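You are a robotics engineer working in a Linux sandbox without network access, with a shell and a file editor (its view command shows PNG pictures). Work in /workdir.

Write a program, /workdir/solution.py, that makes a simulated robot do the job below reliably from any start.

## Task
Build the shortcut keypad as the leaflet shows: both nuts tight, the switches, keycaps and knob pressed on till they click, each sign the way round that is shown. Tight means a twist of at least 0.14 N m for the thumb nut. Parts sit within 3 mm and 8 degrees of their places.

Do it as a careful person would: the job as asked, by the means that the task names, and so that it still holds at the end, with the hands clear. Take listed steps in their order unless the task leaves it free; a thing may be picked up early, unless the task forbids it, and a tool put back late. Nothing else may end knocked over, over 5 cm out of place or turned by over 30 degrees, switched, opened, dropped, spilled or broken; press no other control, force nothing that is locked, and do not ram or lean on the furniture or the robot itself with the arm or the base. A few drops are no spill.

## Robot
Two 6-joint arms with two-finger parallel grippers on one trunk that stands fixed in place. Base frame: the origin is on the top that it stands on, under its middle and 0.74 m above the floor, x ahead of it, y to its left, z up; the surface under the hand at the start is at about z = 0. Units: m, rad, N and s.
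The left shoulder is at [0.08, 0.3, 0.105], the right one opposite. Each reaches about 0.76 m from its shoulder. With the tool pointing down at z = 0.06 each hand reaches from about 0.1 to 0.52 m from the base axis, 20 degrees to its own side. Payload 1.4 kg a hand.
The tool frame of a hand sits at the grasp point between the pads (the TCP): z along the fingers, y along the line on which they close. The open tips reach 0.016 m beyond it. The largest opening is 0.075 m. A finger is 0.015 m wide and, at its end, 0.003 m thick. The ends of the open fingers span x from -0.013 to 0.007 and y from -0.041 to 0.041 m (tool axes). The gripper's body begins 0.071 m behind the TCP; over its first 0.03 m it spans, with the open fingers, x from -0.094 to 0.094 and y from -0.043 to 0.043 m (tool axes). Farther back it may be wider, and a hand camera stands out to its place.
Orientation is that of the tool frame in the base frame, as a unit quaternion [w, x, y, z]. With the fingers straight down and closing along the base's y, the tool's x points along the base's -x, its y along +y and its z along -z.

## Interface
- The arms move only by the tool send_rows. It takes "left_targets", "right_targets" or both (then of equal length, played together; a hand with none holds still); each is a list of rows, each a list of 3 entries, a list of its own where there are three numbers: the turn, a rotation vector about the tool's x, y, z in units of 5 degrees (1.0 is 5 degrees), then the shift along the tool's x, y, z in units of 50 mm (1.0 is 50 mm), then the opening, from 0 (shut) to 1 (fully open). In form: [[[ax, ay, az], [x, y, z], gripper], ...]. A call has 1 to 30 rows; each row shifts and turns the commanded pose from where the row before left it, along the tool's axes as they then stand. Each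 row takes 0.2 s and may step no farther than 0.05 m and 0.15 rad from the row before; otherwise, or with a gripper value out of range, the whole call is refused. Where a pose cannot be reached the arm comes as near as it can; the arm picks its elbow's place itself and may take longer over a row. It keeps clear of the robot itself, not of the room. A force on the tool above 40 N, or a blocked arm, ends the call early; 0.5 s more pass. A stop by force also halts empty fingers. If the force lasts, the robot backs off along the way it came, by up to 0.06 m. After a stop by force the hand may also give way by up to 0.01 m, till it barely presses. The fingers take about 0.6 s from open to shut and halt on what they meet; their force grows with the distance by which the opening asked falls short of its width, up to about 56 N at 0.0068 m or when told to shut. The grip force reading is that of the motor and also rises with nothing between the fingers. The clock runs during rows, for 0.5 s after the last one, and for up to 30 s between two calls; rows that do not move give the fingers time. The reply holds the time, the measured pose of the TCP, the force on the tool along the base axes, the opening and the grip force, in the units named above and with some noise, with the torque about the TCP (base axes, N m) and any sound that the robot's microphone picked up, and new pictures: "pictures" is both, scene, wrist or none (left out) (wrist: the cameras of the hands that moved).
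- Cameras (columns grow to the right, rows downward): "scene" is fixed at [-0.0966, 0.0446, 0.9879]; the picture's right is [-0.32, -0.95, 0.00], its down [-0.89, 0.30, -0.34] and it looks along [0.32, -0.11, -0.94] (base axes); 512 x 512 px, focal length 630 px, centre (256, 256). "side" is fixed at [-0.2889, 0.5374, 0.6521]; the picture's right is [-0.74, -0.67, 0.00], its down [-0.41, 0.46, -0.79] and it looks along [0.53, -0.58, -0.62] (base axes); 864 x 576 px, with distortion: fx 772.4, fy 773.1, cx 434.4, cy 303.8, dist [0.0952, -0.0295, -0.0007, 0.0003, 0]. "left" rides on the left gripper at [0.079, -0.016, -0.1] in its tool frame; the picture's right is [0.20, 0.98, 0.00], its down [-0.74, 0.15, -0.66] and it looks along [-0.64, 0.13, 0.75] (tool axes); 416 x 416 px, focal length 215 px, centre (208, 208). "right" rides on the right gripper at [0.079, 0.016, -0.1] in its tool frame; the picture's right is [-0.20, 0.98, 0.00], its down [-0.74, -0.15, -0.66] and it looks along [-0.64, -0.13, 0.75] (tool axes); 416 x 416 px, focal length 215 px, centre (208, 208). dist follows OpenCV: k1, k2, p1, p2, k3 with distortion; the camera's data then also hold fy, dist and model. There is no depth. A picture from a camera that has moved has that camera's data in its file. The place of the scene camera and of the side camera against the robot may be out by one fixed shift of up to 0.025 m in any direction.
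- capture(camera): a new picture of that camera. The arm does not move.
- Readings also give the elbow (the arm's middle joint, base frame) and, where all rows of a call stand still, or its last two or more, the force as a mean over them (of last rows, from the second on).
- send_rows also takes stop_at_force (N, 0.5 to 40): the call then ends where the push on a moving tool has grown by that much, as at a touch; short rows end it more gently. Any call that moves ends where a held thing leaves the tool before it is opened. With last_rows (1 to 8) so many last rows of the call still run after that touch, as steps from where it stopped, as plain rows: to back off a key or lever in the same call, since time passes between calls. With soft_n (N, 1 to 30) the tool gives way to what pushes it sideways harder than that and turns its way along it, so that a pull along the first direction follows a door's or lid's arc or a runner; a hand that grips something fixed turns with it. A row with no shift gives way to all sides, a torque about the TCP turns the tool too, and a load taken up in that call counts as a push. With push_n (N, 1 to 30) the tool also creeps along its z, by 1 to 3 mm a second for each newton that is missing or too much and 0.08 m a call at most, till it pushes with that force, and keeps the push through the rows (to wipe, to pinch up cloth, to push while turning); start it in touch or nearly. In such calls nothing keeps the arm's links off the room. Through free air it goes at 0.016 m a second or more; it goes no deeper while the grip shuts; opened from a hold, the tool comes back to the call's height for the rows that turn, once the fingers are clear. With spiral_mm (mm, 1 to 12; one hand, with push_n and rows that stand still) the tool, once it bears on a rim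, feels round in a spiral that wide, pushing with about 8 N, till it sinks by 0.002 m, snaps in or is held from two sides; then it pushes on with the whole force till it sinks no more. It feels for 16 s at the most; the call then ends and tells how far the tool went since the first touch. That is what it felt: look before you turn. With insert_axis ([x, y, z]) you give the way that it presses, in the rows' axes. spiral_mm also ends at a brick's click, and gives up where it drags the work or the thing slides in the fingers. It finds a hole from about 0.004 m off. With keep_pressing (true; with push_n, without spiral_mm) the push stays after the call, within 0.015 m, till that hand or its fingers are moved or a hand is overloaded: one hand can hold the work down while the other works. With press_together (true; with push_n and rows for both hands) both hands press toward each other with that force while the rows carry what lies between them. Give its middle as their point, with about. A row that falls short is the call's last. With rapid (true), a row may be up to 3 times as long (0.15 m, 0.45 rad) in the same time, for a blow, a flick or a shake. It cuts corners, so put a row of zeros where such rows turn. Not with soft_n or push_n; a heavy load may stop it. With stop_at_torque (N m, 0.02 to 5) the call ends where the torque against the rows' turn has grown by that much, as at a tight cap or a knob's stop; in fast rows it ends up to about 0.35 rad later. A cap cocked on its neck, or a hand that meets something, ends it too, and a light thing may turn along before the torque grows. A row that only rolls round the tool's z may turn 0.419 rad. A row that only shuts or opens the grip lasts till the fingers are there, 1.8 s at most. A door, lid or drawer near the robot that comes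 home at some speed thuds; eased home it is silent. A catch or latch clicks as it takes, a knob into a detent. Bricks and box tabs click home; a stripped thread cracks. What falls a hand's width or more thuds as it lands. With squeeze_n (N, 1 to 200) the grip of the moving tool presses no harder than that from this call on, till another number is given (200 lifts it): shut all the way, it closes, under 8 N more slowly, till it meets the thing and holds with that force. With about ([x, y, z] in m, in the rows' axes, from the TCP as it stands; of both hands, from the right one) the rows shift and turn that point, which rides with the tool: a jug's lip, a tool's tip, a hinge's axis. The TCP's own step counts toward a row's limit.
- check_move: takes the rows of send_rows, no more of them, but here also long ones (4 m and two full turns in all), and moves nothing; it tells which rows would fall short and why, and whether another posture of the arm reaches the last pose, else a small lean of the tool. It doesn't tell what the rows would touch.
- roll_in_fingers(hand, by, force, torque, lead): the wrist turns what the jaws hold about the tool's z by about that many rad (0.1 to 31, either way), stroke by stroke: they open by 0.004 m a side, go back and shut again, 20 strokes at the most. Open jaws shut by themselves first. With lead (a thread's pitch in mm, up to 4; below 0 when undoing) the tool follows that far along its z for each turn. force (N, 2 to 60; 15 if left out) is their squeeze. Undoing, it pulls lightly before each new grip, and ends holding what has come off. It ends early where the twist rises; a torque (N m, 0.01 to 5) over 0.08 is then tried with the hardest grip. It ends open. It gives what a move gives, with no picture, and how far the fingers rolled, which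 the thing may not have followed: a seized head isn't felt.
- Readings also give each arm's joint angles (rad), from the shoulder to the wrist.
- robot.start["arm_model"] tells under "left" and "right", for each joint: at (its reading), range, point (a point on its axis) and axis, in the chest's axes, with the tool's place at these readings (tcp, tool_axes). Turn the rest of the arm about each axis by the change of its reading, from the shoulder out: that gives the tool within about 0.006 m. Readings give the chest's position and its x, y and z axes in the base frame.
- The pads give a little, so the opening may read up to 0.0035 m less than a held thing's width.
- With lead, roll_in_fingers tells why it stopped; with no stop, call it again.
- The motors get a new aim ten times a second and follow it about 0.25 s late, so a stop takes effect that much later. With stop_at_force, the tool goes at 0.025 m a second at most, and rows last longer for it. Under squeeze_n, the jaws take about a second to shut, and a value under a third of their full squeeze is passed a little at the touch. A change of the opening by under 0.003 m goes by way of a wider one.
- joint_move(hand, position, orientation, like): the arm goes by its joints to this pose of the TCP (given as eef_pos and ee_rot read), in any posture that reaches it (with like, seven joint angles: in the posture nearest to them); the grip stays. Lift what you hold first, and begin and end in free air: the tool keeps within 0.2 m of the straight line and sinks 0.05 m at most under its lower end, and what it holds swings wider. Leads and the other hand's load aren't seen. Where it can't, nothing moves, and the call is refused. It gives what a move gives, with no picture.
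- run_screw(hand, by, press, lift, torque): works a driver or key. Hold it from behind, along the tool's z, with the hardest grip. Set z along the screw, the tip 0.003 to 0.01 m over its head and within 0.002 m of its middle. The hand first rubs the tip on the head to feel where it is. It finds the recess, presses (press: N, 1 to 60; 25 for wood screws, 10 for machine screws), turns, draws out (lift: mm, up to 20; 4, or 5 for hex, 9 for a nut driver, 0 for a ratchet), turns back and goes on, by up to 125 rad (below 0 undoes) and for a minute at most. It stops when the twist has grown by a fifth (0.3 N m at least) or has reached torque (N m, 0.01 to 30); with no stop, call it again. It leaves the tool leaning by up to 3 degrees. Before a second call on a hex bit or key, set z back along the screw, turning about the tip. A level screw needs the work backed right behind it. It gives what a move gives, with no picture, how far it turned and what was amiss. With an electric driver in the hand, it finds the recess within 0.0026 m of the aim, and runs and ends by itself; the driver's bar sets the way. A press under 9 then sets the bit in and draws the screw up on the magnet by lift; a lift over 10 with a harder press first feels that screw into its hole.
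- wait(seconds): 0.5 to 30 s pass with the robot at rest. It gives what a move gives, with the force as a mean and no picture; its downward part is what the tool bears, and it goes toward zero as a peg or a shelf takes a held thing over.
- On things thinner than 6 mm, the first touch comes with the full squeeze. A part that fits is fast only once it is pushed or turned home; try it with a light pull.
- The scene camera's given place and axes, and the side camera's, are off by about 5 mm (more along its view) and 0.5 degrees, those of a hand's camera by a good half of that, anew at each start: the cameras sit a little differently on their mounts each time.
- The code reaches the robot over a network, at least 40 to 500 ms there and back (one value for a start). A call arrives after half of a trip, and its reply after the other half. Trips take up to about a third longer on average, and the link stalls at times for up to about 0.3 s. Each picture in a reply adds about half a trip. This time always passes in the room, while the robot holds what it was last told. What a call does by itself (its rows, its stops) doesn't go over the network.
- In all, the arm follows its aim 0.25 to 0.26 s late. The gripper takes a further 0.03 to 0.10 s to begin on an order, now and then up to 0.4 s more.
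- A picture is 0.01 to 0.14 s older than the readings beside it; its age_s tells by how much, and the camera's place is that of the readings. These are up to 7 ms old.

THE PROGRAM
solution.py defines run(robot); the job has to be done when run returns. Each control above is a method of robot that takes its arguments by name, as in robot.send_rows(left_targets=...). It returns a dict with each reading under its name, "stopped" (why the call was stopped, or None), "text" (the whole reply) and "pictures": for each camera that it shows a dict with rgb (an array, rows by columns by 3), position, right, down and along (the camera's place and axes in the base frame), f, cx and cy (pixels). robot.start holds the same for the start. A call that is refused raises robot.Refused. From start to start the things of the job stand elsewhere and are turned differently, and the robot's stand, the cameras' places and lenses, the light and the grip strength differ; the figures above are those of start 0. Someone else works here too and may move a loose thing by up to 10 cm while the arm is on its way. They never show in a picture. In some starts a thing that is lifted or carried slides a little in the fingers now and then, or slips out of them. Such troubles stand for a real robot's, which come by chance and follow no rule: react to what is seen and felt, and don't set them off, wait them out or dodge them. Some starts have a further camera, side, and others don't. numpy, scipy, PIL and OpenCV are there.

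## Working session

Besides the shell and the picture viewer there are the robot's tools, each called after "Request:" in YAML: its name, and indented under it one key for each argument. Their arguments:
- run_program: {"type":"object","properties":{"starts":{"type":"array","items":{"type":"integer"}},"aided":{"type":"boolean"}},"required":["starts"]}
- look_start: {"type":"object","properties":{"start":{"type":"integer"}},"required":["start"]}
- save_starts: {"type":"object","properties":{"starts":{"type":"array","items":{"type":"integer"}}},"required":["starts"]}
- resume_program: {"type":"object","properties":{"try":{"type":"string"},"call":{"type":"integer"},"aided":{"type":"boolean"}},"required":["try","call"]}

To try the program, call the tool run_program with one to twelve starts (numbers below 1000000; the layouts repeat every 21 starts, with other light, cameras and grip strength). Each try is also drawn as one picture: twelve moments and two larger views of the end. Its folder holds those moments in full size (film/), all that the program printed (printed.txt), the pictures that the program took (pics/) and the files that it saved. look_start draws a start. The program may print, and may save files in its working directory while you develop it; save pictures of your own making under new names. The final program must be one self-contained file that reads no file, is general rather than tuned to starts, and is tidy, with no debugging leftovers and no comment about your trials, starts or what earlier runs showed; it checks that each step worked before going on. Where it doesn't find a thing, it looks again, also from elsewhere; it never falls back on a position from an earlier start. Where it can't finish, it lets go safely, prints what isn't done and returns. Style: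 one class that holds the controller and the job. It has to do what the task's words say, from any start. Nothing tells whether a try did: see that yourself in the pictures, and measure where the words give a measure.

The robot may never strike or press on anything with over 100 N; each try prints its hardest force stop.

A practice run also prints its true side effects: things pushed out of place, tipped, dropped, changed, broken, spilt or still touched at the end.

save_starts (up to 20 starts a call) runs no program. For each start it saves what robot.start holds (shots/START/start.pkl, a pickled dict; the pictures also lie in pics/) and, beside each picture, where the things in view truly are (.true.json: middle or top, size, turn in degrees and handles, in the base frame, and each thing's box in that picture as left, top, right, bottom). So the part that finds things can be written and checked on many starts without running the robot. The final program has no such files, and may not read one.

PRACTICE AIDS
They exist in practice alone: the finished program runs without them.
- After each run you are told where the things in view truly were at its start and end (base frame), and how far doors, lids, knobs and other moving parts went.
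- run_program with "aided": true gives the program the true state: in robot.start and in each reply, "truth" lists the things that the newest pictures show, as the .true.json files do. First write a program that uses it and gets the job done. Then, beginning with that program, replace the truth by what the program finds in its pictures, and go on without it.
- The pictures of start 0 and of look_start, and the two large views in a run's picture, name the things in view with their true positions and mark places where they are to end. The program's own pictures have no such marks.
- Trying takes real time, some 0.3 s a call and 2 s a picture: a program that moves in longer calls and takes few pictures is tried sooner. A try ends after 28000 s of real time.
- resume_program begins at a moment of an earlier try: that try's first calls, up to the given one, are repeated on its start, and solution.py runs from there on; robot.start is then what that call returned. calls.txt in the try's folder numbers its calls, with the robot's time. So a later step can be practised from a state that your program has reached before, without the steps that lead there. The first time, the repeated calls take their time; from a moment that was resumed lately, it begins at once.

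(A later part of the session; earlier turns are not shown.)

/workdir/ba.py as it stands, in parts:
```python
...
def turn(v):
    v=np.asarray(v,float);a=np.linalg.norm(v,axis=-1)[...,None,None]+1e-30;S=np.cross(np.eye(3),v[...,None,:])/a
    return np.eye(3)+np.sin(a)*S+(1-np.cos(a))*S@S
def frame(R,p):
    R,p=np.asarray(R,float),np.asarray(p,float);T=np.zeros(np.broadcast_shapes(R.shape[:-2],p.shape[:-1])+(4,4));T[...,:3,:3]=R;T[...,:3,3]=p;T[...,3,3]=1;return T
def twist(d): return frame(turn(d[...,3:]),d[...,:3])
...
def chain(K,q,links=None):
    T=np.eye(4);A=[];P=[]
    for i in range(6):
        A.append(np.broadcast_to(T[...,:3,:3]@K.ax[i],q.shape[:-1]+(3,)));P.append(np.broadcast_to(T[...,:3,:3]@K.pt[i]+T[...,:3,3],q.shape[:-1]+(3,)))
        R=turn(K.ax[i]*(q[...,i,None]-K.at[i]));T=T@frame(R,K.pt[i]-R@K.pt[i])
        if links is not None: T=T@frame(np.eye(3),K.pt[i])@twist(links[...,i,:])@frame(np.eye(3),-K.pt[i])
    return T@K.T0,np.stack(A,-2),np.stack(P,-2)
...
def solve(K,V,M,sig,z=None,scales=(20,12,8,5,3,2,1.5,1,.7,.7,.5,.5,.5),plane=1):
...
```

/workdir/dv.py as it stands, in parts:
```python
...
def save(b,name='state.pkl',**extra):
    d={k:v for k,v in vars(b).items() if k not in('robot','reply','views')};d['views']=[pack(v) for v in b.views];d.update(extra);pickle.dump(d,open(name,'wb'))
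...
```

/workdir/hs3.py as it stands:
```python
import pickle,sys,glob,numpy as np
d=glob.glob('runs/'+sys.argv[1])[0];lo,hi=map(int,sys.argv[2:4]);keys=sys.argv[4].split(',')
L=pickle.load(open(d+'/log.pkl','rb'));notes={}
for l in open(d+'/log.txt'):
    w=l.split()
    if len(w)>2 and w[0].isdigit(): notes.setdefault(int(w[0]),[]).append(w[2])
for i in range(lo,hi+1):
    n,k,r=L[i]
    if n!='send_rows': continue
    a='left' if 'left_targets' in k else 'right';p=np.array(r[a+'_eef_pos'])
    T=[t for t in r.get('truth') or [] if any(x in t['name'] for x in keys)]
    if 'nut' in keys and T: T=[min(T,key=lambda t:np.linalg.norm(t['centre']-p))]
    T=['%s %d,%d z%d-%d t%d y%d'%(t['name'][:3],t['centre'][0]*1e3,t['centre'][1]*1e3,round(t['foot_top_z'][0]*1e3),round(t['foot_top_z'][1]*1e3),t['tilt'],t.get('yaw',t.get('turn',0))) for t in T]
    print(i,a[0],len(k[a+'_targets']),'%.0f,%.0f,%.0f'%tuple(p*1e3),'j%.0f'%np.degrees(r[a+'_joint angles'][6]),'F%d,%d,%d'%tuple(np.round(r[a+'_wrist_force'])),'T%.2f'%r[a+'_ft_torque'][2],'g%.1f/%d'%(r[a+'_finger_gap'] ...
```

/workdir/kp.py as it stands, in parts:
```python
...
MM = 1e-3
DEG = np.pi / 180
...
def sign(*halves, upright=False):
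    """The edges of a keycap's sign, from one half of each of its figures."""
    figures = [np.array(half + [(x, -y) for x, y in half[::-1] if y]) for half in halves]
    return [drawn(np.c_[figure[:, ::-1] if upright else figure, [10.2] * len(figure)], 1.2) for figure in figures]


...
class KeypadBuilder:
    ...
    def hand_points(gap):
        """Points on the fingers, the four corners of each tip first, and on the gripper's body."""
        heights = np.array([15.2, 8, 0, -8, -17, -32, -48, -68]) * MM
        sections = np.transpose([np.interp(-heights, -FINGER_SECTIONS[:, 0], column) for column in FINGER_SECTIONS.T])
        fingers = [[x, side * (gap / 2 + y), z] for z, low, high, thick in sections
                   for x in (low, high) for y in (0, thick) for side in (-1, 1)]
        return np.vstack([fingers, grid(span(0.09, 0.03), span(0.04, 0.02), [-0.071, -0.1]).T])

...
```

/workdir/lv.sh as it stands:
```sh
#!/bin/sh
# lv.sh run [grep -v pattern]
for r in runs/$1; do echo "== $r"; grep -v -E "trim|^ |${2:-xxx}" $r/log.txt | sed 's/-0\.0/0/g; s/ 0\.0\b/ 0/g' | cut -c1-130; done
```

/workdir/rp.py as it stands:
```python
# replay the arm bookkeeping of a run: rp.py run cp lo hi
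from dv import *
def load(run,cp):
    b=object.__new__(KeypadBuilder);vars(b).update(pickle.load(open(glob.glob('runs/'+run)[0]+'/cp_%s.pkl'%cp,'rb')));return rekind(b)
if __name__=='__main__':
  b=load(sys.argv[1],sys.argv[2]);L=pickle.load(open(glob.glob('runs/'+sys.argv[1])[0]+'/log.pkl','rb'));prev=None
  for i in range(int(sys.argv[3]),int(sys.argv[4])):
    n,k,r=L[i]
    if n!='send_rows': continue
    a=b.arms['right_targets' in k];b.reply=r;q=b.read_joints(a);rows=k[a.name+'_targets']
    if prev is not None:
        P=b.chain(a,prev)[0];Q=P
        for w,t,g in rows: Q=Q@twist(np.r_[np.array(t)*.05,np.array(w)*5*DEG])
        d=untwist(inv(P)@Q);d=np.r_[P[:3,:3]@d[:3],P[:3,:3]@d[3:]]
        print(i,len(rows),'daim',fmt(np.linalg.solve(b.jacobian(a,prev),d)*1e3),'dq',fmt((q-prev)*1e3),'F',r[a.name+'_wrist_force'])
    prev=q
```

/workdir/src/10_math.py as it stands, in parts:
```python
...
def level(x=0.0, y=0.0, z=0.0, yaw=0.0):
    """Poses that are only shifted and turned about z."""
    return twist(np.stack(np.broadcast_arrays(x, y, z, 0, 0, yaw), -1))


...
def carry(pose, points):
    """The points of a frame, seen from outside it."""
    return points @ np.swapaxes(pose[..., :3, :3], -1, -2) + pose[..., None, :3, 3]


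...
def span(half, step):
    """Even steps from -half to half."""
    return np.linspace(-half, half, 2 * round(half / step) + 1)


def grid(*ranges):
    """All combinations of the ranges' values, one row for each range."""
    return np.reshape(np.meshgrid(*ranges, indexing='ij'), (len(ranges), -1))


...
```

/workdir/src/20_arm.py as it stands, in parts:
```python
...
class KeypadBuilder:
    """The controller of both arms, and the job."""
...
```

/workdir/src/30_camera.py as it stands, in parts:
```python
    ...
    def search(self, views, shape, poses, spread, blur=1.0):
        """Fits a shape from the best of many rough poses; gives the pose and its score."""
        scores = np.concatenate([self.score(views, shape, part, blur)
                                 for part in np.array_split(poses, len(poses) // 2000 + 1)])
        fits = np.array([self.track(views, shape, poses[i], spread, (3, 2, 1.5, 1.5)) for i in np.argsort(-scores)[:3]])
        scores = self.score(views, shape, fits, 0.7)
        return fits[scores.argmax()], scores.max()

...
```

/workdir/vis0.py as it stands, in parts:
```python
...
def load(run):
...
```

Request:
run_program:
  starts: [130,145,137,139]
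  aided: true

```text
start 130: the program ran to its end; ended at 40 s after 142 calls; force stops 0; side effects: none; picture: runs/060_start130/film.png
truly, at the start (base frame, m): keypad base middle [0.197, -0.121, 0.019], turned -1.0 degrees; circuit board middle [0.377, 0.032, 0.015], turned -106.0 degrees; switch plate middle [0.419, -0.099, 0.012], turned -89.0 degrees; thumb nut middle [0.237, 0.086, 0.007], turned 18.0 degrees; thumb nut middle [0.295, 0.24, 0.007], turned 139.0 degrees; red key switch middle [0.125, -0.007, 0.008], turned 159.0 degrees; blue key switch middle [0.282, -0.271, 0.008], turned -159.0 degrees; yellow key switch middle [0.288, -0.045, 0.008], turned -152.0 degrees; green key switch middle [0.107, 0.137, 0.008], turned 30.0 degrees; brown key switch middle [0.298, 0.002, 0.008], turned 175.0 degrees; teal keycap middle [0.123, -0.385, 0.006], turned 31.0 degrees; orange keycap middle [0.171, -0.305, 0.006], turned -69.0 degrees; purple keycap middle [0.247, -0.031, 0.006], turned -33.0 degrees; pink keycap middle [0.144, -0.261, 0.006], turned -88.0 degrees; cream keycap middle [0.178, -0.216, 0.006], turned 90.0 degrees; knurled knob middle [0.225, -0.36, 0.009], turned -159.0 degrees
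truly, at the end (base frame, m): keypad base middle [0.197, -0.121, 0.019], turned -1.0 degrees; circuit board middle [0.377, 0.032, 0.015], turned -106.0 degrees; switch plate middle [0.419, -0.099, 0.012], turned -89.0 degrees; thumb nut middle [0.237, 0.086, 0.007], turned 18.0 degrees; thumb nut middle [0.295, 0.24, 0.007], turned 139.0 degrees; red key switch middle [0.125, -0.007, 0.008], turned 159.0 degrees; blue key switch middle [0.282, -0.271, 0.008], turned -159.0 degrees; yellow key switch middle [0.288, -0.045, 0.008], turned -152.0 degrees; green key switch middle [0.107, 0.137, 0.008], turned 30.0 degrees; brown key switch middle [0.298, 0.002, 0.008], turned 175.0 degrees; teal keycap middle [0.123, -0.385, 0.006], turned 31.0 degrees; orange keycap middle [0.171, -0.305, 0.006], turned -69.0 degrees; purple keycap middle [0.247, -0.031, 0.006], turned -33.0 degrees; pink keycap middle [0.144, -0.261, 0.006], turned -88.0 degrees; cream keycap middle [0.178, -0.216, 0.006], turned 90.0 degrees; knurled knob middle [0.225, -0.36, 0.009], turned -159.0 degrees
140

start 145: the program ran to its end; ended at 27 s after 142 calls; force stops 0; side effects: none; picture: runs/060_start145/film.png
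truly, at the start (base frame, m): keypad base middle [0.238, -0.069, 0.019], turned -91.0 degrees; circuit board middle [0.383, -0.226, 0.015], turned 131.0 degrees; switch plate middle [0.453, -0.126, 0.012], turned -84.0 degrees; thumb nut middle [0.346, -0.093, 0.007], turned -158.0 degrees; thumb nut middle [0.1, 0.03, 0.007], turned 75.0 degrees; red key switch middle [0.389, 0.02, 0.008], turned -174.0 degrees; blue key switch middle [0.146, 0.138, 0.008], turned 93.0 degrees; yellow key switch middle [0.266, 0.188, 0.008], turned 3.0 degrees; green key switch middle [0.345, 0.138, 0.008], turned -83.0 degrees; brown key switch middle [0.484, 0.08, 0.008], turned -172.0 degrees; teal keycap middle [0.268, -0.308, 0.006], turned 100.0 degrees; orange keycap middle [0.14, -0.306, 0.006], turned -122.0 degrees; purple keycap middle [0.089, -0.122, 0.006], turned -67.0 degrees; pink keycap middle [0.239, -0.238, 0.006], turned 54.0 degrees; cream keycap middle [0.154, -0.115, 0.006], turned -146.0 degrees; knurled knob middle [0.285, 0.131, 0.009], turned -142.0 degrees
truly, at the end (base frame, m): keypad base middle [0.238, -0.069, 0.019], turned -91.0 degrees; circuit board middle [0.383, -0.226, 0.015], turned 131.0 degrees; switch plate middle [0.453, -0.126, 0.012], turned -84.0 degrees; thumb nut middle [0.346, -0.093, 0.007], turned -158.0 degrees; thumb nut middle [0.1, 0.03, 0.007], turned 75.0 degrees; red key switch middle [0.389, 0.02, 0.008], turned -174.0 degrees; blue key switch middle [0.146, 0.138, 0.008], turned 93.0 degrees; yellow key switch middle [0.266, 0.188, 0.008], turned 3.0 degrees; green key switch middle [0.345, 0.138, 0.008], turned -83.0 degrees; brown key switch middle [0.484, 0.08, 0.008], turned -172.0 degrees; teal keycap middle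 [0.268, -0.308, 0.006], turned 100.0 degrees; orange keycap middle [0.14, -0.306, 0.006], turned -122.0 degrees; purple keycap middle [0.089, -0.122, 0.006], turned -67.0 degrees; pink keycap middle [0.239, -0.238, 0.006], turned 54.0 degrees; cream keycap middle [0.154, -0.115, 0.006], turned -146.0 degrees; knurled knob middle [0.285, 0.131, 0.009], turned -142.0 degrees
140

start 137: the program ran to its end; ended at 24 s after 142 calls; force stops 0; side effects: none; picture: runs/060_start137/film.png
truly, at the start (base frame, m): keypad base middle [0.232, -0.081, 0.019], turned -77.0 degrees; circuit board middle [0.352, -0.102, 0.019], turned -95.0 degrees; switch plate middle [0.455, -0.108, 0.01], turned -85.0 degrees; thumb nut middle [0.045, 0.073, 0.007], turned 32.0 degrees; thumb nut middle [0.341, 0.089, 0.007], turned -116.0 degrees; red key switch middle [0.234, -0.259, 0.008], turned -53.0 degrees; blue key switch middle [0.417, 0.141, 0.008], turned -136.0 degrees; yellow key switch middle [0.312, 0.141, 0.008], turned -30.0 degrees; green key switch middle [0.104, 0.176, 0.008], turned -142.0 degrees; brown key switch middle [0.16, 0.108, 0.008], turned 77.0 degrees; teal keycap middle [0.137, -0.035, 0.006], turned 95.0 degrees; orange keycap middle [0.26, -0.38, 0.006], turned 161.0 degrees; purple keycap middle [0.139, -0.246, 0.006], turned -72.0 degrees; pink keycap middle [0.289, -0.229, 0.006], turned 1.0 degrees; cream keycap middle [0.397, -0.317, 0.006], turned -53.0 degrees; knurled knob middle [0.116, -0.15, 0.009], turned -84.0 degrees
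truly, at the end (base frame, m): keypad base middle [0.232, -0.081, 0.019], turned -77.0 degrees; circuit board middle [0.352, -0.102, 0.019], turned -95.0 degrees; switch plate middle [0.455, -0.108, 0.01], turned -85.0 degrees; thumb nut middle [0.045, 0.073, 0.007], turned 32.0 degrees; thumb nut middle [0.341, 0.089, 0.007], turned -116.0 degrees; red key switch middle [0.234, -0.259, 0.008], turned -53.0 degrees; blue key switch middle [0.417, 0.141, 0.008], turned -136.0 degrees; yellow key switch middle [0.312, 0.141, 0.008], turned -30.0 degrees; green key switch middle [0.104, 0.176, 0.008], turned -142.0 degrees; brown key switch middle [0.16, 0.108, 0.008], turned 77.0 degrees; teal keycap middle [0.137, -0.035, 0.006], turned 95.0 degrees; orange keycap middle [0.26, -0.38, 0.006], turned 161.0 degrees; purple keycap middle [0.139, -0.246, 0.006], turned -72.0 degrees; pink keycap middle [0.289, -0.229, 0.006], turned 1.0 degrees; cream keycap middle [0.397, -0.317, 0.006], turned -53.0 degrees; knurled knob middle [0.116, -0.15, 0.009], turned -84.0 degrees
140

start 139: the program ran to its end; ended at 16 s after 142 calls; force stops 0; side effects: none; picture: runs/060_start139/film.png
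truly, at the start (base frame, m): keypad base middle [0.157, 0.022, 0.019], turned 89.0 degrees; circuit board middle [0.302, -0.014, 0.019], turned -103.0 degrees; switch plate middle [0.377, -0.05, 0.012], turned -90.0 degrees; thumb nut middle [0.387, 0.142, 0.007], turned 11.0 degrees; thumb nut middle [0.055, 0.135, 0.007], turned 169.0 degrees; red key switch middle [0.165, 0.179, 0.008], turned -162.0 degrees; blue key switch middle [0.098, 0.167, 0.008], turned 20.0 degrees; yellow key switch middle [0.281, 0.263, 0.008], turned -150.0 degrees; green key switch middle [0.302, 0.153, 0.008], turned -16.0 degrees; brown key switch middle [0.12, 0.203, 0.008], turned 39.0 degrees; teal keycap middle [0.32, -0.369, 0.006], turned 68.0 degrees; orange keycap middle [0.151, -0.141, 0.006], turned 44.0 degrees; purple keycap middle [0.302, -0.328, 0.006], turned -105.0 degrees; pink keycap middle [0.051, -0.143, 0.006], turned -61.0 degrees; cream keycap middle [0.112, -0.215, 0.006], turned -58.0 degrees; knurled knob middle [0.388, -0.194, 0.009], turned -119.0 degrees
truly, at the end (base frame, m): keypad base middle [0.157, 0.022, 0.019], turned 89.0 degrees; circuit board middle [0.302, -0.014, 0.019], turned -103.0 degrees; switch plate middle [0.377, -0.05, 0.012], turned -90.0 degrees; thumb nut middle [0.387, 0.142, 0.007], turned 11.0 degrees; thumb nut middle [0.055, 0.135, 0.007], turned 169.0 degrees; red key switch middle [0.165, 0.179, 0.008], turned -162.0 degrees; blue key switch middle [0.098, 0.167, 0.008], turned 20.0 degrees; yellow key switch middle [0.281, 0.263, 0.008], turned -150.0 degrees; green key switch middle [0.302, 0.153, 0.008], turned -16.0 degrees; brown key switch middle [0.12, 0.203, 0.008], turned 39.0 degrees; teal keycap middle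 [0.32, -0.369, 0.006], turned 68.0 degrees; orange keycap middle [0.151, -0.141, 0.006], turned 44.0 degrees; purple keycap middle [0.302, -0.328, 0.006], turned -105.0 degrees; pink keycap middle [0.051, -0.143, 0.006], turned -61.0 degrees; cream keycap middle [0.112, -0.215, 0.006], turned -58.0 degrees; knurled knob middle [0.388, -0.194, 0.009], turned -119.0 degrees
140
```

```bash
cd /workdir; cat > w12.py <<'E'
from dv import *
O=[o for f in sorted(glob.glob('runs/060*/map.pkl')) for o in pickle.load(open(f,'rb'))];A=[]
C=Counter()
for o in O:
    m=re.search(r'\(row (\d+): ([^;]*); short by ([\d.]+) m',o['text']);o['rmin']=None
    C[m.group(2) if m else 'ok']+=1
    if m and 'body' in m.group(2) and int(m.group(1))>7:
        i=int(m.group(1))-7;o['rmin']=o['r'][i]+min(float(m.group(3)),.008);f=min(float(m.group(3)),.008)/.008;o['B']=o['T'][i]*(1-f)+o['T'][i-1]*f
print(C)
for b in(90,75,60,40,0):
    print(b,' | '.join('%d: '%l+' '.join('%d'%(x*1e3) for x in np.percentile(v,[0,25,50,100])) for l in(0,15,25,35,45) for v in [[o['rmin'] for o in O if o['rmin'] and round(o['bearing']/DEG)==b and round(o['lean']/DEG)==l]] if v))
for o in sorted([o for o in O if o['rmin'] and round(o['bearing']/DEG)==90],key=lambda o:o['rmin'])[:25]: print('%d'%(o['rmin']*1e3),o['other'],round(o['lean']/DEG),o['opening'],round(o['gap']*1e3),o['T'][0][:3,0]*10,o['T'][0][:3,2]*10)
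pickle.dump([o for o in O if o['rmin']],open('map.pkl','wb'))
E
python w12.py
```

```text
Counter({"the arm would meet the robot's body": 544, 'the arm would meet the other arm': 8, 'ok': 8})
90 0: 126 131 159 184 | 15: 116 119 119 159 | 25: 110 110 111 192 | 35: 106 109 118 149 | 45: 101 115 119 143
75 0: 119 126 155 189 | 15: 79 111 131 158 | 25: 78 103 107 199 | 35: 95 100 105 141 | 45: 90 101 115 192
60 0: 103 114 145 181 | 15: 83 99 127 159 | 25: 76 93 101 133 | 35: 71 79 84 133 | 45: 55 81 87 151
40 0: 99 117 148 163 | 15: 83 102 118 143 | 25: 55 69 102 122 | 35: 55 63 77 111 | 45: 71 79 79 111
0 0: 100 109 127 164 | 15: 61 73 95 125 | 25: 61 76 79 119 | 35: 53 77 85 100 | 45: 68 71 71 79
101 False 45 0.0 0 [-8.8 -1.4  4.5] [-4.5  5.4 -7.1]
106 True 35 0.0 0 [-8.7 -4.1  2.9] [-0.  -5.7 -8.2]
107 False 35 0.0 0 [-7.6  3.7  5.4] [-3.7  4.4 -8.2]
108 False 35 0.4 0 [-5.9  5.7  5.7] [-3.7  4.4 -8.2]
108 False 35 0.4 0 [-9.3 -0.9  3.7] [-3.7  4.4 -8.2]
109 False 35 1.0 0 [-8.5 -5.2  1. ] [-3.7  4.4 -8.2]
110 False 25 0.4 0 [-9.7  2.3  1.1] [-0.   4.2 -9.1]
110 False 25 0.4 0 [-7.1  6.4  3. ] [-0.   4.2 -9.1]
110 False 25 0.4 0 [-8.7  4.5  2.1] [-0.   4.2 -9.1]
110 False 25 1.0 0 [-9.7  2.3  1.1] [-0.   4.2 -9.1]
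111 False 25 1.0 0 [-6.5  6.4  4.2] [-2.7  3.2 -9.1]
111 False 25 0.0 0 [-4.4  8.   4.2] [-2.7  3.2 -9.1]
111 False 25 0.4 0 [-9.2  2.   3.5] [-2.7  3.2 -9.1]
111 True 35 0.0 0 [-8.7  1.5 -4.7] [ 3.7 -4.4 -8.2]
115 True 45 0.4 75 [-1.4  8.3 -5.4] [-4.5 -5.4 -7.1]
115 True 45 1.0 75 [-1.4  8.3 -5.4] [-4.5 -5.4 -7.1]
115 True 45 0.0 75 [-1.4  8.3 -5.4] [-4.5 -5.4 -7.1]
116 False 15 0.4 0 [-7.1  6.8  1.8] [-0.   2.6 -9.7]
117 False 35 0.0 75 [-5.9  5.7  5.7] [-3.7  4.4 -8.2]
117 False 15 0.4 0 [-6.9  6.8  2.6] [-1.7  2.  -9.7]
118 False 35 1.0 0 [-7.2 -7.  -0.5] [-3.7  4.4 -8.2]
118 False 15 0.0 0 [-9.7  2.5  0.7] [-0.   2.6 -9.7]
118 False 35 0.0 0 [-7.2 -7.  -0.5] [-3.7  4.4 -8.2]
119 False 15 0.0 0 [-9.6 -2.7  1.1] [-1.7  2.  -9.7]
119 True 15 0.4 0 [9.9 0.2 1.7] [ 1.7 -2.  -9.7]
```

```bash
cd /workdir; cat > w13.py <<'E'
from dv import *
from scipy.optimize import least_squares
O=pickle.load(open('map.pkl','rb'));B=np.array([o['B'] for o in O]);G=np.array([o['gap'] for o in O])/MM
out=KeypadBuilder.outside
def sd(x,P,G,mode):
    f=x[6:22].reshape(-1,4);s=x[22:].reshape(-1,4)
    f=np.vstack([np.linspace(f[0],f[1],5),np.linspace(f[2],f[3],5)]);f=np.broadcast_to(f,(len(P),)+f.shape)+G[:,None,None]/2*[0,1,0,0]
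    sp=np.concatenate([f,f*[1,-1,1,1],np.broadcast_to(s,(len(P),)+s.shape)],1)
    c=np.einsum('nij,nkj->nki',P[:,:3,:3],sp[...,:3])+P[:,None,:3,3]/MM;u=np.stack([abs(c[...,0]-60),abs(abs(c[...,1])-300),c[...,2]],-1)
    if mode==0: d=np.minimum(out(u-x[:3]),out(u-x[3:6]))
    else: d=np.min([out(u-(x[:3]*(1-t)+x[3:6]*t)) for t in np.linspace(0,1,9)],0)
    return (d-sp[...,3]).min(-1)
x0=np.r_[33,100,5,35,35,65, 3,2,12,10, 5,10,-60,15, -6,2,12,10, -44,10,-60,15, -44,0,-90,60,-44,0,-130,60,79,-16,-100,30,-44,0,-200,55]
if __name__=='__main__':
 for mode in(0,1):
  best=None
  for seed in range(3):
    x=x0+np.random.default_rng(seed).normal(0,2,len(x0))
    r=least_squares(lambda x:np.r_[sd(x,B,G,mode),.1*(x-x0)],x,loss='soft_l1',f_scale=1,max_nfev=50);e=sd(r.x,B,G,mode);print(mode,r.cost,e.std(),np.median(abs(e)),r.x)
    if best is None or r.cost<best.cost: best=r
  np.save('coll%d.npy'%mode,best.x)
E
time python w13.py
```

```text
0 1537.981798475278 7.897194892301182 2.4446940119904763 [  53.6  123.6   43.    52.9   19.4   82.3   17.4   -2.4  -21.9   -2.5   -1.1   71.4  -92.5   17.7  -16.7    0.3   -1.6   -9.9  -68.3   39.   -40.1    2.8  -16.1   21.6 -106.9   58.9  -44.3   -0.4 -130.2   60.1   85.
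   -2.7  -65.4   35.7  -43.9    0.1 -200.3   54.9]
0 1471.4730066233835 8.01730006111275 1.9572752324359755 [  46.1  116.2   32.9   48.1   18.4   71.2   11.    12.     1.   -10.2   -9.3   29.4  -60.4   27.3  -16.8   -0.     9.3   -7.4  -82.    51.   -32.9    1.6  -12.4   26.5  -90.2   53.4  -44.    -0.  -130.    60.    87.1
   -9.   -47.8   33.   -44.     0.  -200.    55. ]
0 1486.7511380294177 8.086880536035501 1.981226116109136 [  49.1  119.4   41.2   54.5   25.3   77.7    4.1   12.2  -23.2    0.3  -12.4   55.6  -69.3   10.7  -18.9    0.3   -3.8   -4.1  -73.3   51.1  -30.    -7.7  -46.7    6.5  -92.7   53.8  -43.9   -0.1 -130.1   59.9   86.8
   -7.9  -48.2   25.3  -44.     0.  -200.    55. ]
1 1327.1958767719148 7.181072984591933 1.9423018132847965 [  49.8  145.5   48.3   70.9   12.2   98.8   11.5   19.9   -4.1  -25.9   13.3   33.9  -61.5  -10.6  -22.1    0.    19.1  -30.   -60.7   19.9  -53.2    0.4  -18.    10.4  -92.1   35.3  -44.9   -1.1 -130.5   60.3   70.9
  -15.3  -66.5   13.   -43.8    0.4 -200.8   54.9]
1 1207.7005509084636 5.5576745409966435 2.6047884877093956 [  26.2  159.     5.5   53.3   11.6   91.9   14.1    2.4   37.6  -22.2    0.1   40.5  -62.6   11.1  -35.3   -0.1   16.1   -7.2  -66.4   32.1  -56.5    7.3  -37.9    3.3  -94.3   58.5  -44.2   -0.5 -129.8   60.2   76.6
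  -15.8  -69.9   29.8  -43.3    0.7 -200.6   53.2]
1 1513.1329631727956 7.655186072681393 2.5402755414744593 [  41.2  151.1   24.3   64.6   10.3   90.    -3.9   -0.    10.7  -16.6    0.7   30.3  -66.3    9.8  -32.5   14.3    9.1  -20.3  -68.1    0.6  -45.7   18.   -54.6   -1.2 -102.4   58.1  -40.6   -2.7 -132.8   57.5   70.5
  -13.7  -64.8   21.6  -43.7    0.5 -200.3   56.4]
real	0m51.832s
user	0m49.198s
sys	0m2.620s
```

```bash
cd /workdir; cat > w14.py <<'E'
from w13 import *
from rp import load
X=np.load('coll0.npy');g=np.random.default_rng(0)
bs=[load(r,'plate') for r in('059_start130','059_start145','059_start140','059_start143')]
yaw,pitch,roll,off=grid(np.arange(0,360,15),[-42,-36,-24,-12,0,12,24,36,42],span(24,12),[0,-5,5])
lean=frame(turn(np.outer(pitch,[0,DEG,0]))@turn(np.outer(roll,[DEG,0,0])),[0,0,0])
spin=level(yaw=yaw*DEG)@level(off*MM)@DOWN@lean@level(-PAD,0,4*MM-TIP)
tips=carry(spin,KeypadBuilder.hand_points(.018)[:8])[...,2].min(1);Gs=level(0,0,.0015-tips)@spin
base=(yaw%90!=45)&(abs(pitch)<40)&(abs(roll)<20)&(off==0)
sets={'base':base,'roll24':(yaw%90!=45)&(abs(pitch)<40)&(off==0),'p42':(yaw%90!=45)&(abs(roll)<20)&(off==0),'off':(yaw%90!=45)&(abs(pitch)<40)&(abs(roll)<20),'all':off<9}
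R=[]
while len(R)<80:
    p=g.uniform([.04,.17],[.16,.3]);d=out(abs(p-[.06,.3])-[.036,.1])
    if not .002<d<.03: continue
    b=bs[len(R)%4];side=g.choice([1,-1]);own=b.arms[int(side<0)];P=twist(own.errors[2])@level(p[0],p[1]*side);T=level(*P[:2,3],0,g.uniform(0,7))@Gs;m=np.full(len(T),-99.)
    for arm in b.arms:
        q,ok=b.solve(arm,T,.05);C=b.chain(arm,q[ok])[0];m[ok]=np.maximum(m[ok],sd(X,C,np.full(ok.sum(),33.),0))
    R.append([d*1e3,*p*1e3]+[m[s].max() for s in sets.values()])
R=np.array(R);print(list(sets))
for lo,hi in((2,9),(9,18),(18,30)):
    k=(R[:,0]>=lo)&(R[:,0]<hi)
    for t in(8,3,0): print(lo,hi,k.sum(),t,(R[k,3:]>t).mean(0)*100)
E
time python w14.py
```

```text
['base', 'roll24', 'p42', 'off', 'all']
2 9 18 8 [ 83.3  94.4  94.4  88.9 100. ]
2 9 18 3 [100. 100. 100. 100. 100.]
2 9 18 0 [100. 100. 100. 100. 100.]
9 18 28 8 [ 96.4 100.  100.  100.  100. ]
9 18 28 3 [100. 100. 100. 100. 100.]
9 18 28 0 [100. 100. 100. 100. 100.]
18 30 34 8 [100. 100. 100. 100. 100.]
18 30 34 3 [100. 100. 100. 100. 100.]
18 30 34 0 [100. 100. 100. 100. 100.]
real	0m57.441s
user	0m50.727s
sys	0m6.669s
```

```bash
cd /workdir; ./lv.sh '059_start139' 'stroke|aligned|load' | awk '$1>=210 && $1<=580' | cut -c1-110 | head -75
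```

```text
210 356s checkpoint second nut
214 361s plan second nut True left True 0.42 0.00 2 [151.7 119.6]
216 365s keypad 0.39 [-0.7 0.2 0.4 -0.6 -0.3 0] #23
224 373s descend 6.4 9.0 4.2
227 377s confirm second nut 0.32 [-1.3 -1.2 -0.2] 0 #24 | z0-13 t0
233 382s felt 1.1 0.00 4.4 [-0.2 1.3]
236 385s before 0.36 [-0.1 -1.6 0.7 -0.1 0.3 0.2] #25
237 387s gap 20.0 [0.0 2.6 -0.4] | z0-13 t1
240 391s keypad 0.31 [-2.0 0.8 0.3 -0.2 -0.3 0.5] #27
241 392s keypad 0.32 [0.1 0.5 0.4 0.4 0 0.4] #28
252 402s descend -10.3 4.0 16.2
252 402s sunk [3.5 -3.7 8.6 6.5 2.5 -3.4] 34.2 | z35-51 t6
255 405s keypad 0.33 [-0.1 -0.2 0.4 -0.1 0 0] #30
266 415s descend -7.8 4.0 16.3
266 415s sunk [1.5 -4.5 6.2 -1.5 0 -0.5] 34.6 | z36-51 t4
269 418s keypad 0.34 [0.5 -0.3 0.4 -0.5 0.3 -1.0] #32
280 428s descend -7.4 4.0 19.2
280 428s sunk [1.6 -5.5 5.4 -2.6 0.5 1.7] 36.1 | z36-51 t3
283 431s keypad 0.37 [-0.2 -0.1 0.5 0.3 0.2 0] #34
290 437s descend -7.8 4.0 19.0
290 437s sunk [-1.1 -7.9 5.8 -5.0 4.6 3.9] 35.0 | z37-50 t1
293 441s keypad 0.38 [0.3 -0.1 0.5 -0.3 0.2 -0.2] #36
299 447s descend -8.1 4.0 22.6
299 447s sunk [0.1 -7.8 5.7 -4.0 2.6 2.5] 35.6 | z36-51 t3
302 450s keypad 0.39 [0.1 0.1 0.5 -0.1 0.1 -0.1] #38
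313 460s descend -8.3 4.0 19.2
313 460s sunk [3.2 -5.3 6.2 -14.6 0.2 6.6] 34.8 | z35-53 t11
316 464s keypad 0.38 [-0.1 0.3 0.6 0 -0.3 0] #40
327 474s descend -7.1 4.0 18.6
327 474s sunk [2.5 -5.1 5.1 -7.0 -2.5 1.7] 34.8 | z36-52 t8
330 478s keypad 0.38 [-0.1 -0.2 0.5 0.1 0.3 -0.2] #42
341 488s descend -2.0 4.0 14.0
341 488s sunk [5.8 1.2 0.5 -7.2 -6.3 1.8] 35.4 | z31-49 t11
343 490s MISHAP the second nut does not go in [] | z33-46 t1 [161.0 119.0]
352 499s plan second nut True left True 0.44 0.00 2 [152.6 120.6]
354 503s keypad 0.38 [-1.7 1.3 0.5 -0.1 -0.5 0.7] #44
358 508s descend 4.5 6.5 3.4
361 512s confirm second nut 0.35 [-3.5 1.7 0] 0 #45 | z0-13 t0
367 517s felt 0.95 0.00 9.5 [-2.9 2.6]
372 522s before 0.40 [0 -1.7 0.2 -0.5 0.3 0.6] #46
373 523s gap 19.6 [0.0 2.8 0] | z0-13 t1
376 527s keypad 0.34 [-0.7 -0.2 0.3 -0.3 0.1 -0.2] #48
377 529s keypad 0.34 [0.0 0.1 0.3 0.8 -0.3 0.5] #49
388 538s descend -4.4 4.0 10.6
388 538s sunk [-3.2 -1.0 3.3 3.8 11.3 1.4] 33.7 | z29-46 t8
391 542s keypad 0.33 [-0.5 -0.5 0.4 -0.1 0.3 -0.8] #51
402 552s descend -3.8 4.0 9.2
402 552s sunk [-2.8 -0.9 2.8 0.7 5.6 1.9] 33.6 | z29-44 t3
405 555s keypad 0.32 [-0.3 0.1 0.3 0.1 -0.1 -0.3] #53
416 564s descend -3.6 4.0 9.8
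416 564s sunk [-0.6 0.7 2.6 2.3 2.4 0] 33.3 | z30-44 t4
419 568s keypad 0.32 [0.1 -0.4 0.2 0.1 0.1 -0.1] #55
424 572s descend -2.7 4.0 7.6
424 572s sunk [-2.5 -0.8 2.0 -0.1 2.5 1.1] 33.7 | z30-43 t0
427 575s keypad 0.34 [-0.1 -0.1 0.3 0 0.1 -0.1] #57
438 585s descend -3.1 4.0 7.7
438 585s sunk [-1.8 0.9 2.3 3.6 5.2 1.0] 33.3 | z29-44 t5
441 588s keypad 0.34 [0.1 -0.5 0.3 0 -0.3 0] #59
452 598s descend -2.4 4.0 7.4
452 598s sunk [-3.3 -0.9 1.6 0.3 7.3 3.3] 35.0 | z30-43 t0
455 601s keypad 0.36 [0.1 0.7 0.4 -0.1 0.2 0.6] #61
459 605s descend -2.4 4.0 6.8
459 605s sunk [0 1.4 1.8 0.6 -0.3 -0.8] 33.4 | z30-43 t0
462 608s keypad 0.35 [0 -2.0 0.3 0.1 0 -1.2] #63
468 613s descend -2.0 4.0 3.4
468 613s sunk [0.3 0.7 1.7 0.3 0.1 1.4] 33.6 | z30-43 t0
470 615s MISHAP the second nut does not go in [] | z30-43 t0 [158.0 117.0]
479 625s plan second nut True left True 0.44 0.00 2 [155.5 119.7]
481 629s keypad 0.22 [7.6 1.5 -0.1 0.8 -1.2 2.7] #65
481 629s keypad 0.22 [8.7 1.5 -0.4 0.1 -0.5 2.7] #66
488 638s descend 8.5 9.0 1.2
491 642s confirm second nut 0.31 [-0.3 1.8 -0.1] 0 #67 | z0-13 t0
498 648s felt 1.2 0.00 5.2 [-2.1 2.3]
504 654s before 0.39 [1.0 -0.4 1.7 -0.4 -0.1 0.9] #68
505 655s gap 19.6 [-0.8 0.8 0] | z0-14 t2
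```

```bash
cd /workdir; ./lv.sh '059_start139' 'stroke|aligned|load|keypad|descend' | awk '$1>=949 && $1<=1190' | cut -c1-120;  ./lv.sh '059_start139' | grep MISHAP | tail -1
```

```text
949 1245s left ['snap'] | z20-35 t0
949 1245s checkpoint brown switch
957 1253s plan brown switch True right False 11.8 3.7 6 [220.0 -120.0]
959 1260s confirm brown switch 0.28 [5.6 1.4 0] 0 #115 | z0-16 t0
965 1266s felt -0.97 0.00 10.7 [5.5 -2.3]
970 1271s before 0.33 [-2.4 0.7 -0.7 -0.3 -1.3 1.1] #116
971 1272s gap 2.5 [-2.5 -1.0 0.9] | z0-16 t0
971 1272s MISHAP the fingers missed the brown switch ['snap'] | z0-16 t0 [121.0 206.0]
985 1297s located brown switch 0.27 [116.9 206.6 0.1] 0 | z0-16 t0
993 1297s plan brown switch True left False 13.2 3.5 8 [320.0 100.0]
995 1306s confirm brown switch 0.34 [-0.5 -0.1 -0.1] 0 #117 | z0-16 t0
999 1309s felt -3.2 0.00 9.4 [0.7 1.2]
1005 1314s before 0.27 [0.0 0.3 -0.3 -4.1 3.5 0] #118
1006 1316s gap 19.9 [-0.8 -1.8 0] | z0-16 t0
1006 1316s MISHAP the fingers missed the brown switch ['snap'] | z0-16 t0 [119.0 205.0]
1018 1334s located brown switch 0.26 [116.7 207.6 0.1] 0 | z0-16 t0
1028 1334s plan brown switch True left False 13.4 3.7 10 [320.0 100.0]
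1030 1342s confirm brown switch 0.30 [-2.3 -1.4 0.1] 0 #119 | z0-16 t0
1034 1346s felt -3.3 0.00 11.8 [2.0 2.0]
1036 1348s before 0.26 [-3.2 1.1 -1.9 -0.5 0.1 -0.3] #120
1039 1351s before 0.23 [3.6 0 1.9 -3.6 1.1 3.7] #121
1041 1353s before 0.27 [-3.6 0.1 -1.7 -1.5 0.6 0.5] #122
1041 1353s MISHAP the brown switch is not between the fingers ['snap'] | z0-16 t0 [119.0 205.0]
1053 1372s located brown switch 0.23 [116.8 207.5 0] 0 | z0-16 t0
1072 1380s plan brown switch True right False 14.0 5.5 17 [220.0 -120.0]
1075 1388s confirm brown switch 0.35 [-3.9 0 0] 0 #123 | z0-16 t0
1084 1396s plan brown switch True left False 12.0 2.2 6 [320.0 100.0]
1086 1402s confirm brown switch 0.38 [3.1 0.2 -0.2] 0 #124 | z0-16 t0
1092 1408s plan brown switch True right False 11.8 2.5 4 [220.0 -120.0]
1094 1415s confirm brown switch 0.29 [-2.8 -5.4 0] 1 #125 | z0-16 t0
1103 1424s plan brown switch False left False 22.3 5.5 7 [320.0 100.0]
1105 1429s confirm brown switch 0.31 [3.8 6.3 0.2] 1 #126 | z0-16 t0
1127 1434s plan brown switch False left False 16.1 4.2 20 [260.0 -60.0]
1129 1441s confirm brown switch 0.33 [-4.5 -5.9 -0.1] 1 #127 | z0-16 t0
1135 1446s felt -4.4 0.00 15.1 [2.5 3.6]
1137 1448s before 0.32 [-0.3 -1.3 0.4 -0.7 0.1 0.4] #128
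1138 1450s gap 14.9 [-1.6 -0.9 -2.3] | z0-16 t0
1149 1466s plan brown switch False right False 4.6 4.2 2 [214.7 -114.7]
1151 1470s confirm brown switch 0.30 [-4.2 -8.3 -0.6] 1 #129 | z0-16 t0
1153 1470s plan brown switch False right False 8.8 0.00 2 [260.0 -60.0]
1155 1477s confirm brown switch 0.42 [5.4 7.6 -0.2] 1 #130 | z0-16 t0
1157 1477s plan brown switch False right False 4.7 4.2 2 [214.7 -114.7]
1159 1485s confirm brown switch 0.40 [1.9 -2.4 -0.7] 0 #131 | z0-16 t0
1161 1485s plan brown switch True right True 3.8 0.00 2 [183.2 71.7]
1170 1499s confirm brown switch 0.43 [-1.0 0.9 -0.2] 0 #133 | z0-16 t0
1174 1503s felt 0.12 0.00 7.0 [1.1 -0.9]
1178 1506s before 0.44 [-0.4 0.5 0 0 -0.1 0.1] #134
1179 1508s gap 14.7 [0.6 -0.8 0.2] | z0-16 t0
1266 1600s MISHAP the orange keycap slipped out of the fingers ['snap'] | z0-11 t0 [140.0 -152.0]
```

```bash
cd /workdir; cat > w15.py <<'E'
import glob,collections,sys
D=collections.defaultdict(list)
for f in sorted(glob.glob('runs/%s/log.txt'%sys.argv[1])):
    W=[l.split() for l in open(f) if 'trim' not in l and 'short' not in l and l[0].isdigit()];cur=None
    for i,w in enumerate(W[:-1]):
        if w[2]=='plan': cur=w[4] if w[3] not in('knob','board','plate') else w[3]
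        if w[2]=='descend' and W[i+1][2]=='confirm': D[cur].append((float(w[3]),f[5:17]))
for k,v in D.items():
    v.sort();x=[a for a,b in v];n=len(x);print(k,n,[x[int(p*(n-1))] for p in(.1,.25,.5,.75,.9)],v[:4],v[-7:])
E
python w15.py '05[89]*'; python hs3.py 059_start139 216 224 plate;  awk '$1>=216 && $1<=224' runs/059_start139/log.txt; python hs3.py 059_start139 468 472 base,nut; grep -l knob runs/05*/log.txt | head -20
```

```text
nut 54 [-1.5, -0.98, -0.28, 0.35, 1.0] [(-5.7, '059_start132'), (-3.6, '059_start146'), (-2.9, '058_start108'), (-2.7, '058_start115')] [(1.0, '059_start143'), (3.9, '058_start108'), (4.5, '059_start139'), (6.4, '059_start139'), (8.5, '059_start139'), (9.0, '058_start106'), (9.1, '059_start139')]
switch 119 [-1.0, -0.56, -0.13, 0.25, 1.0] [(-4.3, '059_start132'), (-3.8, '058_start106'), (-2.8, '059_start142'), (-2.2, '058_start108')] [(1.7, '059_start144'), (1.8, '058_start115'), (2.0, '059_start143'), (2.4, '058_start106'), (2.4, '059_start143'), (2.5, '058_start106'), (5.3, '059_start139')]
keycap 103 [-0.91, 0.06, 0.73, 7.4, 10.0] [(-8.6, '059_start141'), (-7.4, '058_start106'), (-7.1, '058_start106'), (-5.4, '058_start106')] [(10.3, '059_start144'), (10.4, '059_start136'), (10.6, '059_start144'), (10.8, '059_start136'), (11.1, '059_start142'), (11.4, '059_start143'), (11.7, '059_start143')]
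216 l 16 158,120,67 j93 F0,0,0 T0.01 g0.0/45   swi 149,21 z21-25 t0 y-92 keypad
217 l 1 156,113,58 j96 F2,-1,1 T0.01 g0.0/46   swi 149,21 z21-25 t0 y-92 trim
218 l 1 154,113,57 j96 F-1,0,0 T0.03 g0.0/46   swi 149,21 z21-25 t0 y-92 trim
219 l 1 154,113,56 j96 F1,1,0 T0.01 g0.0/46   swi 149,21 z21-25 t0 y-92 trim
220 l 1 153,112,55 j96 F0,0,0 T0.01 g0.0/46   swi 149,21 z21-25 t0 y-92 trim
221 l 1 153,113,58 j96 F0,0,0 T0.03 g0.0/45   swi 149,21 z21-25 t0 y-92 trim
222 l 4 154,110,47 j96 F0,0,1 T0.05 g0.0/45   swi 149,21 z21-25 t0 y-92 
223 l 2 155,110,44 j96 F-1,1,1 T0.00 g0.0/45   swi 149,21 z21-25 t0 y-92 
224 l 2 155,110,44 j96 F0,2,4 T0.01 g0.0/45   swi 149,21 z21-25 t0 y-92 descend
216 365s keypad 0.39 [-0.7 0.2 0.4 -0.6 -0.3 0.0] #23
217 366s   trim [-2.8 0.1 -0.0 -0.1] [10.1 -0.0 6.3 0.0 0.0 0.0] [8.0 -13.0 7.4 -1.5 1.5 10.7]
218 367s   trim [-1.3 0.0 -0.0 9.6] [4.8 -0.0 2.6 0.0 0.0 0.0] [3.7 -0.1 3.2 3.7 -4.8 2.6]
219 368s   trim [-1.3 -0.1 -0.0 10.8] [5.1 -0.0 0.0 0.0 0.0 0.0] [7.4 -1.9 5.4 2.7 -2.8 1.2]
220 369s   trim [-0.9 1.2 -0.0 15.4] [-0.0 -27.9 6.8 0.0 0.0 0.0] [3.9 -2.4 1.3 4.9 -2.0 -1.6]
221 370s   trim [-0.2 0.5 -0.0 15.8] [0.0 -0.0 0.0 0.0 0.0 0.0] [4.9 -17.9 7.8 0.5 0.1 -0.1]
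224 373s descend 6.4 9.0 4.2
468 l 3 158,117,55 j94 F-1,1,3 T0.01 g19.3/33   thu 158,117 z30-43 t0 y-2 descend,sunk
469 l 1 158,117,56 j94 F0,-1,-6 T0.00 g19.3/33   thu 158,117 z30-43 t0 y-2 
470 l 2 158,118,56 j93 F0,-3,-10 T0.02 g19.3/33   thu 158,117 z30-43 t0 y-3 load,MISHAP
471 l 2 157,119,77 j93 F-1,-2,-9 T-0.04 g19.4/34   thu 157,118 z48-63 t6 y-2 
```

```bash
cd /workdir; sed -i "s/cur=w\[4\] if w\[3\] not in('knob','board','plate') else w\[3\]/cur=w[4] if w[3] not in('knob','board','plate') and w[4]!='keycap' else w[3]/" w15.py; python w15.py '05[89]*' | cut -c1-330; python w15.py '053*' | grep knob;  grep -l knob runs/*/log.txt; sed -n 120,220p src/30_camera.py | grep -n "def survey" -A14
```

```text
nut 54 [-1.5, -0.98, -0.28, 0.35, 1.0] [(-5.7, '059_start132'), (-3.6, '059_start146'), (-2.9, '058_start108'), (-2.7, '058_start115')] [(1.0, '059_start143'), (3.9, '058_start108'), (4.5, '059_start139'), (6.4, '059_start139'), (8.5, '059_start139'), (9.0, '058_start106'), (9.1, '059_start139')]
switch 119 [-1.0, -0.56, -0.13, 0.25, 1.0] [(-4.3, '059_start132'), (-3.8, '058_start106'), (-2.8, '059_start142'), (-2.2, '058_start108')] [(1.7, '059_start144'), (1.8, '058_start115'), (2.0, '059_start143'), (2.4, '058_start106'), (2.4, '059_start143'), (2.5, '058_start106'), (5.3, '059_start139')]
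teal 25 [-5.4, -1.1, -0.07, 0.3, 0.74] [(-7.4, '058_start106'), (-7.1, '058_start106'), (-5.4, '058_start106'), (-1.6, '058_start117')] [(0.3, '058_start117'), (0.34, '059_start132'), (0.46, '058_start106'), (0.74, '058_start124'), (0.88, '058_start105'), (1.2, '058_start107'), (1.6, '059_start140')]
orange 16 [-0.21, 0.06, 0.34, 0.76, 0.91] [(-0.33, '059_start130'), (-0.21, '059_start141'), (-0.17, '059_start145'), (0.06, '058_start117')] [(0.62, '059_start139'), (0.67, '059_start140'), (0.76, '059_start143'), (0.87, '059_start144'), (0.91, '059_start136'), (0.92, '058_start105'), (1.4, '059_start132')]
purple 19 [-0.03, 0.26, 0.82, 7.7, 9.6] [(-0.11, '058_start117'), (-0.03, '059_start130'), (-0.03, '059_start145'), (0.22, '059_start136')] [(1.6, '059_start142'), (7.7, '059_start140'), (7.7, '059_start140'), (8.5, '059_start140'), (9.6, '059_start140'), (10.1, '059_start140'), (10.2, '059_start140')]
pink 8 [0.14, 0.33, 0.6, 0.74, 0.79] [(0.14, '059_start146'), (0.33, '059_start144'), (0.44, '059_start136'), (0.6, '059_start139')] [(0.33, '059_start144'), (0.44, '059_start136'), (0.6, '059_start139'), (0.6, '059_start141'), (0.74, '059_start143'), (0.79, '059_start132'), (1.4, '059_start142')]
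cream 35 [0.18, 2.4, 7.6, 10.0, 10.6] [(-8.6, '059_start141'), (-1.9, '059_start132'), (-0.13, '059_start146'), (0.18, '059_start141')] [(10.3, '059_start144'), (10.4, '059_start136'), (10.6, '059_start144'), (10.8, '059_start136'), (11.1, '059_start142'), (11.4, '059_start143'), (11.7, '059_start143')]
runs/043_start64/log.txt
runs/043_start65/log.txt
92:    def survey(self):
93-        for arm in self.arms:
94-            self.views.append(self.send(arm, [arm.aim], look=True))
95-            self.glide(arm, PARK)
96-        for arm in self.arms:
97-            for joints in SURVEY:
98-                self.views.append(self.glide(arm, np.array(joints), look=True))
99-            self.glide(arm, PARK)
```

```bash
cd /workdir; cat > w16.py <<'E'
from dv import *
SS=pickle.load(open('lag3.pkl','rb'));SL=np.array([4,9,8,6,7,6])*1e-3
def ev(g,k,g0=0):
    R=[]
    for S in SS:
        E=np.zeros(6)
        for s in S:
            J,H=s['J'],s['H']
            if s['bad']: E=np.zeros(6);continue
            lag=s['path'][-1]-s['q']-H@E;slid=abs(s['d'])>12e-3;res=lag-np.sign(s['d'])*SL
            if s['free']:
                if s['len']<.06: R.append(np.where(slid,res,np.nan))
                l2=np.clip(lag-g*slid*res-g0*lag*~slid,-k*SL,k*SL);E=E+J@(lag-l2)
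    R=np.array(R)*1e3;print(g,k,g0,'mad',np.nanmedian(abs(R),0)*1.48,'p95',np.nanpercentile(abs(R),95,0),'p99',np.nanpercentile(abs(R),99,0))
for g in(.15,.25,.35):
    for k in(2,3): ev(g,k)
ev(.2,3,.1)
E
python w16.py; for r in 64 65; do awk '/checkpoint knob/{f=1} f' runs/043_start$r/log.txt | grep -v trim | cut -c1-130 | head -30; done
```

```text
0.15 2 0 mad [3.1 6.9 5.3 4.4 3.6 3.9] p95 [ 6.9 13.3 13.   9.6  8.9  8.4] p99 [10.3 15.8 19.9 13.4 11.1 12.4]
0.15 3 0 mad [3.4 7.2 5.4 4.3 3.8 4.4] p95 [ 7.8 13.9 13.1  9.7  9.5  9.1] p99 [13.4 17.7 19.3 13.3 13.6 13.7]
0.25 2 0 mad [3.  7.2 5.1 4.4 3.3 3.8] p95 [ 7.1 13.2 12.8  9.4  8.9  7.8] p99 [10.3 15.9 19.8 13.3 10.3 11.6]
0.25 3 0 mad [3.  7.4 5.  4.5 3.9 4. ] p95 [ 7.3 13.6 12.9  9.4  8.8  8.3] p99 [13.1 16.6 18.7 13.7 11.7 12.2]
0.35 2 0 mad [3.1 7.5 5.  4.4 3.5 3.7] p95 [ 7.4 13.3 12.9  9.4  8.5  7.8] p99 [10.3 16.1 18.3 12.8  9.7 10.8]
0.35 3 0 mad [3.1 7.7 5.  4.4 3.6 3.7] p95 [ 7.3 13.3 12.8  9.3  8.4  7.8] p99 [12.8 16.2 18.3 13.1 11.  10.8]
0.2 3 0.1 mad [2.8 7.3 5.1 4.5 3.2 3.9] p95 [ 7.1 13.4 13.   9.7  8.7  8.5] p99 [12.9 16.8 18.3 13.7 11.3 12.9]
1398 1948s checkpoint knob
1400 1948s plan knob right True 0.47 0.00 2 [122.6 -10.9]
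1402 1954s confirm knob 0.46 [-0.4 -4.5 -0.6] #213
1407 1959s table -4.5 5.1
1411 1963s before 0.38 [-0.5 0.0 0.3 -0.0 -0.0 1.4] #214
1412 1965s gap 21.0 [-0.3 0.1 19.2]
1415 1970s load 0.27 [0.6 0.0 1.6 0.2 -0.2 0.0] #215
1415 1970s keypad 0.50 [0.5 0.9 -0.8 0.9 0.2 0.0] #216
1422 1979s keypad 0.49 [-0.1 0.2 0.1 0.3 -0.2 0.0] #217
1423 1981s sunk 28.0 [0.0 -1.1 -1.1 -2.3 0.3 0.5] 0.21 []
1424 1982s pressed [0.0 -0.3 -3.5 -2.3 0.4 0.6] 14.6 ['snap']
1425 1983s eased [-0.2 -1.1 -2.1 -2.4 0.5 0.7] 0.90 ['snap']
1427 1986s left ['snap']
1259 1619s checkpoint knob
1261 1619s plan knob right True 0.21 0.00 2 [228.2 -151.5]
1263 1623s confirm knob 0.48 [-0.4 -0.4 -0.1] #192
1267 1627s table -0.59 8.7
1270 1630s before 0.40 [-0.6 -0.1 -0.0 -0.0 -0.0 0.9] #193
1271 1632s gap 20.9 [-0.7 -0.2 19.5]
1274 1636s load 0.26 [0.3 -0.0 0.3 0.0 0.3 -0.0] #194
1274 1636s keypad 0.37 [0.6 -0.8 0.2 -0.7 -0.6 0.3] #195
1282 1644s keypad 0.38 [0.4 0.6 0.5 0.7 -0.0 -0.2] #196
1288 1650s keypad 0.41 [-0.3 -0.0 -0.0 -0.0 0.2 0.1] #197
1289 1652s sunk 28.0 [-0.2 -1.2 5.3 -2.2 1.8 -0.1] 5.0 []
1290 1653s load 0.27 [0.2 -0.1 0.2 0.0 0.2 -0.0] #198
1290 1653s keypad 0.41 [0.8 -0.3 0.0 -0.0 -0.0 0.1] #199
1294 1657s keypad 0.40 [-0.6 0.2 -0.3 0.0 0.1 -0.1] #200
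1296 1659s keypad 0.39 [-0.2 -0.3 0.1 -0.3 -0.1 0.2] #201
1297 1661s sunk 28.0 [-0.1 -1.6 5.4 -2.5 1.2 0.1] 5.7 []
1298 1662s load 0.27 [-0.0 -0.0 0.1 -0.1 0.2 0.0] #202
1298 1662s keypad 0.41 [0.3 -0.1 0.1 -0.0 -0.0 -0.0] #203
1303 1667s keypad 0.40 [-0.3 0.2 -0.4 0.1 -0.1 0.0] #204
1314 1678s keypad 0.40 [0.3 0.2 0.1 0.2 0.0 -0.2] #205
1315 1679s keypad 0.41 [0.0 0.1 0.1 0.1 -0.0 0.0] #206
1316 1680s sunk 28.0 [-1.1 -0.2 -0.6 -2.7 2.0 0.4] 1.2 []
1317 1682s pressed [-0.4 1.4 -5.1 -2.6 2.3 0.3] 13.2 ['snap']
1318 1682s eased [-0.5 -0.1 -4.1 -2.9 2.2 0.3] 0.57 ['snap']
1320 1685s left ['snap']
```

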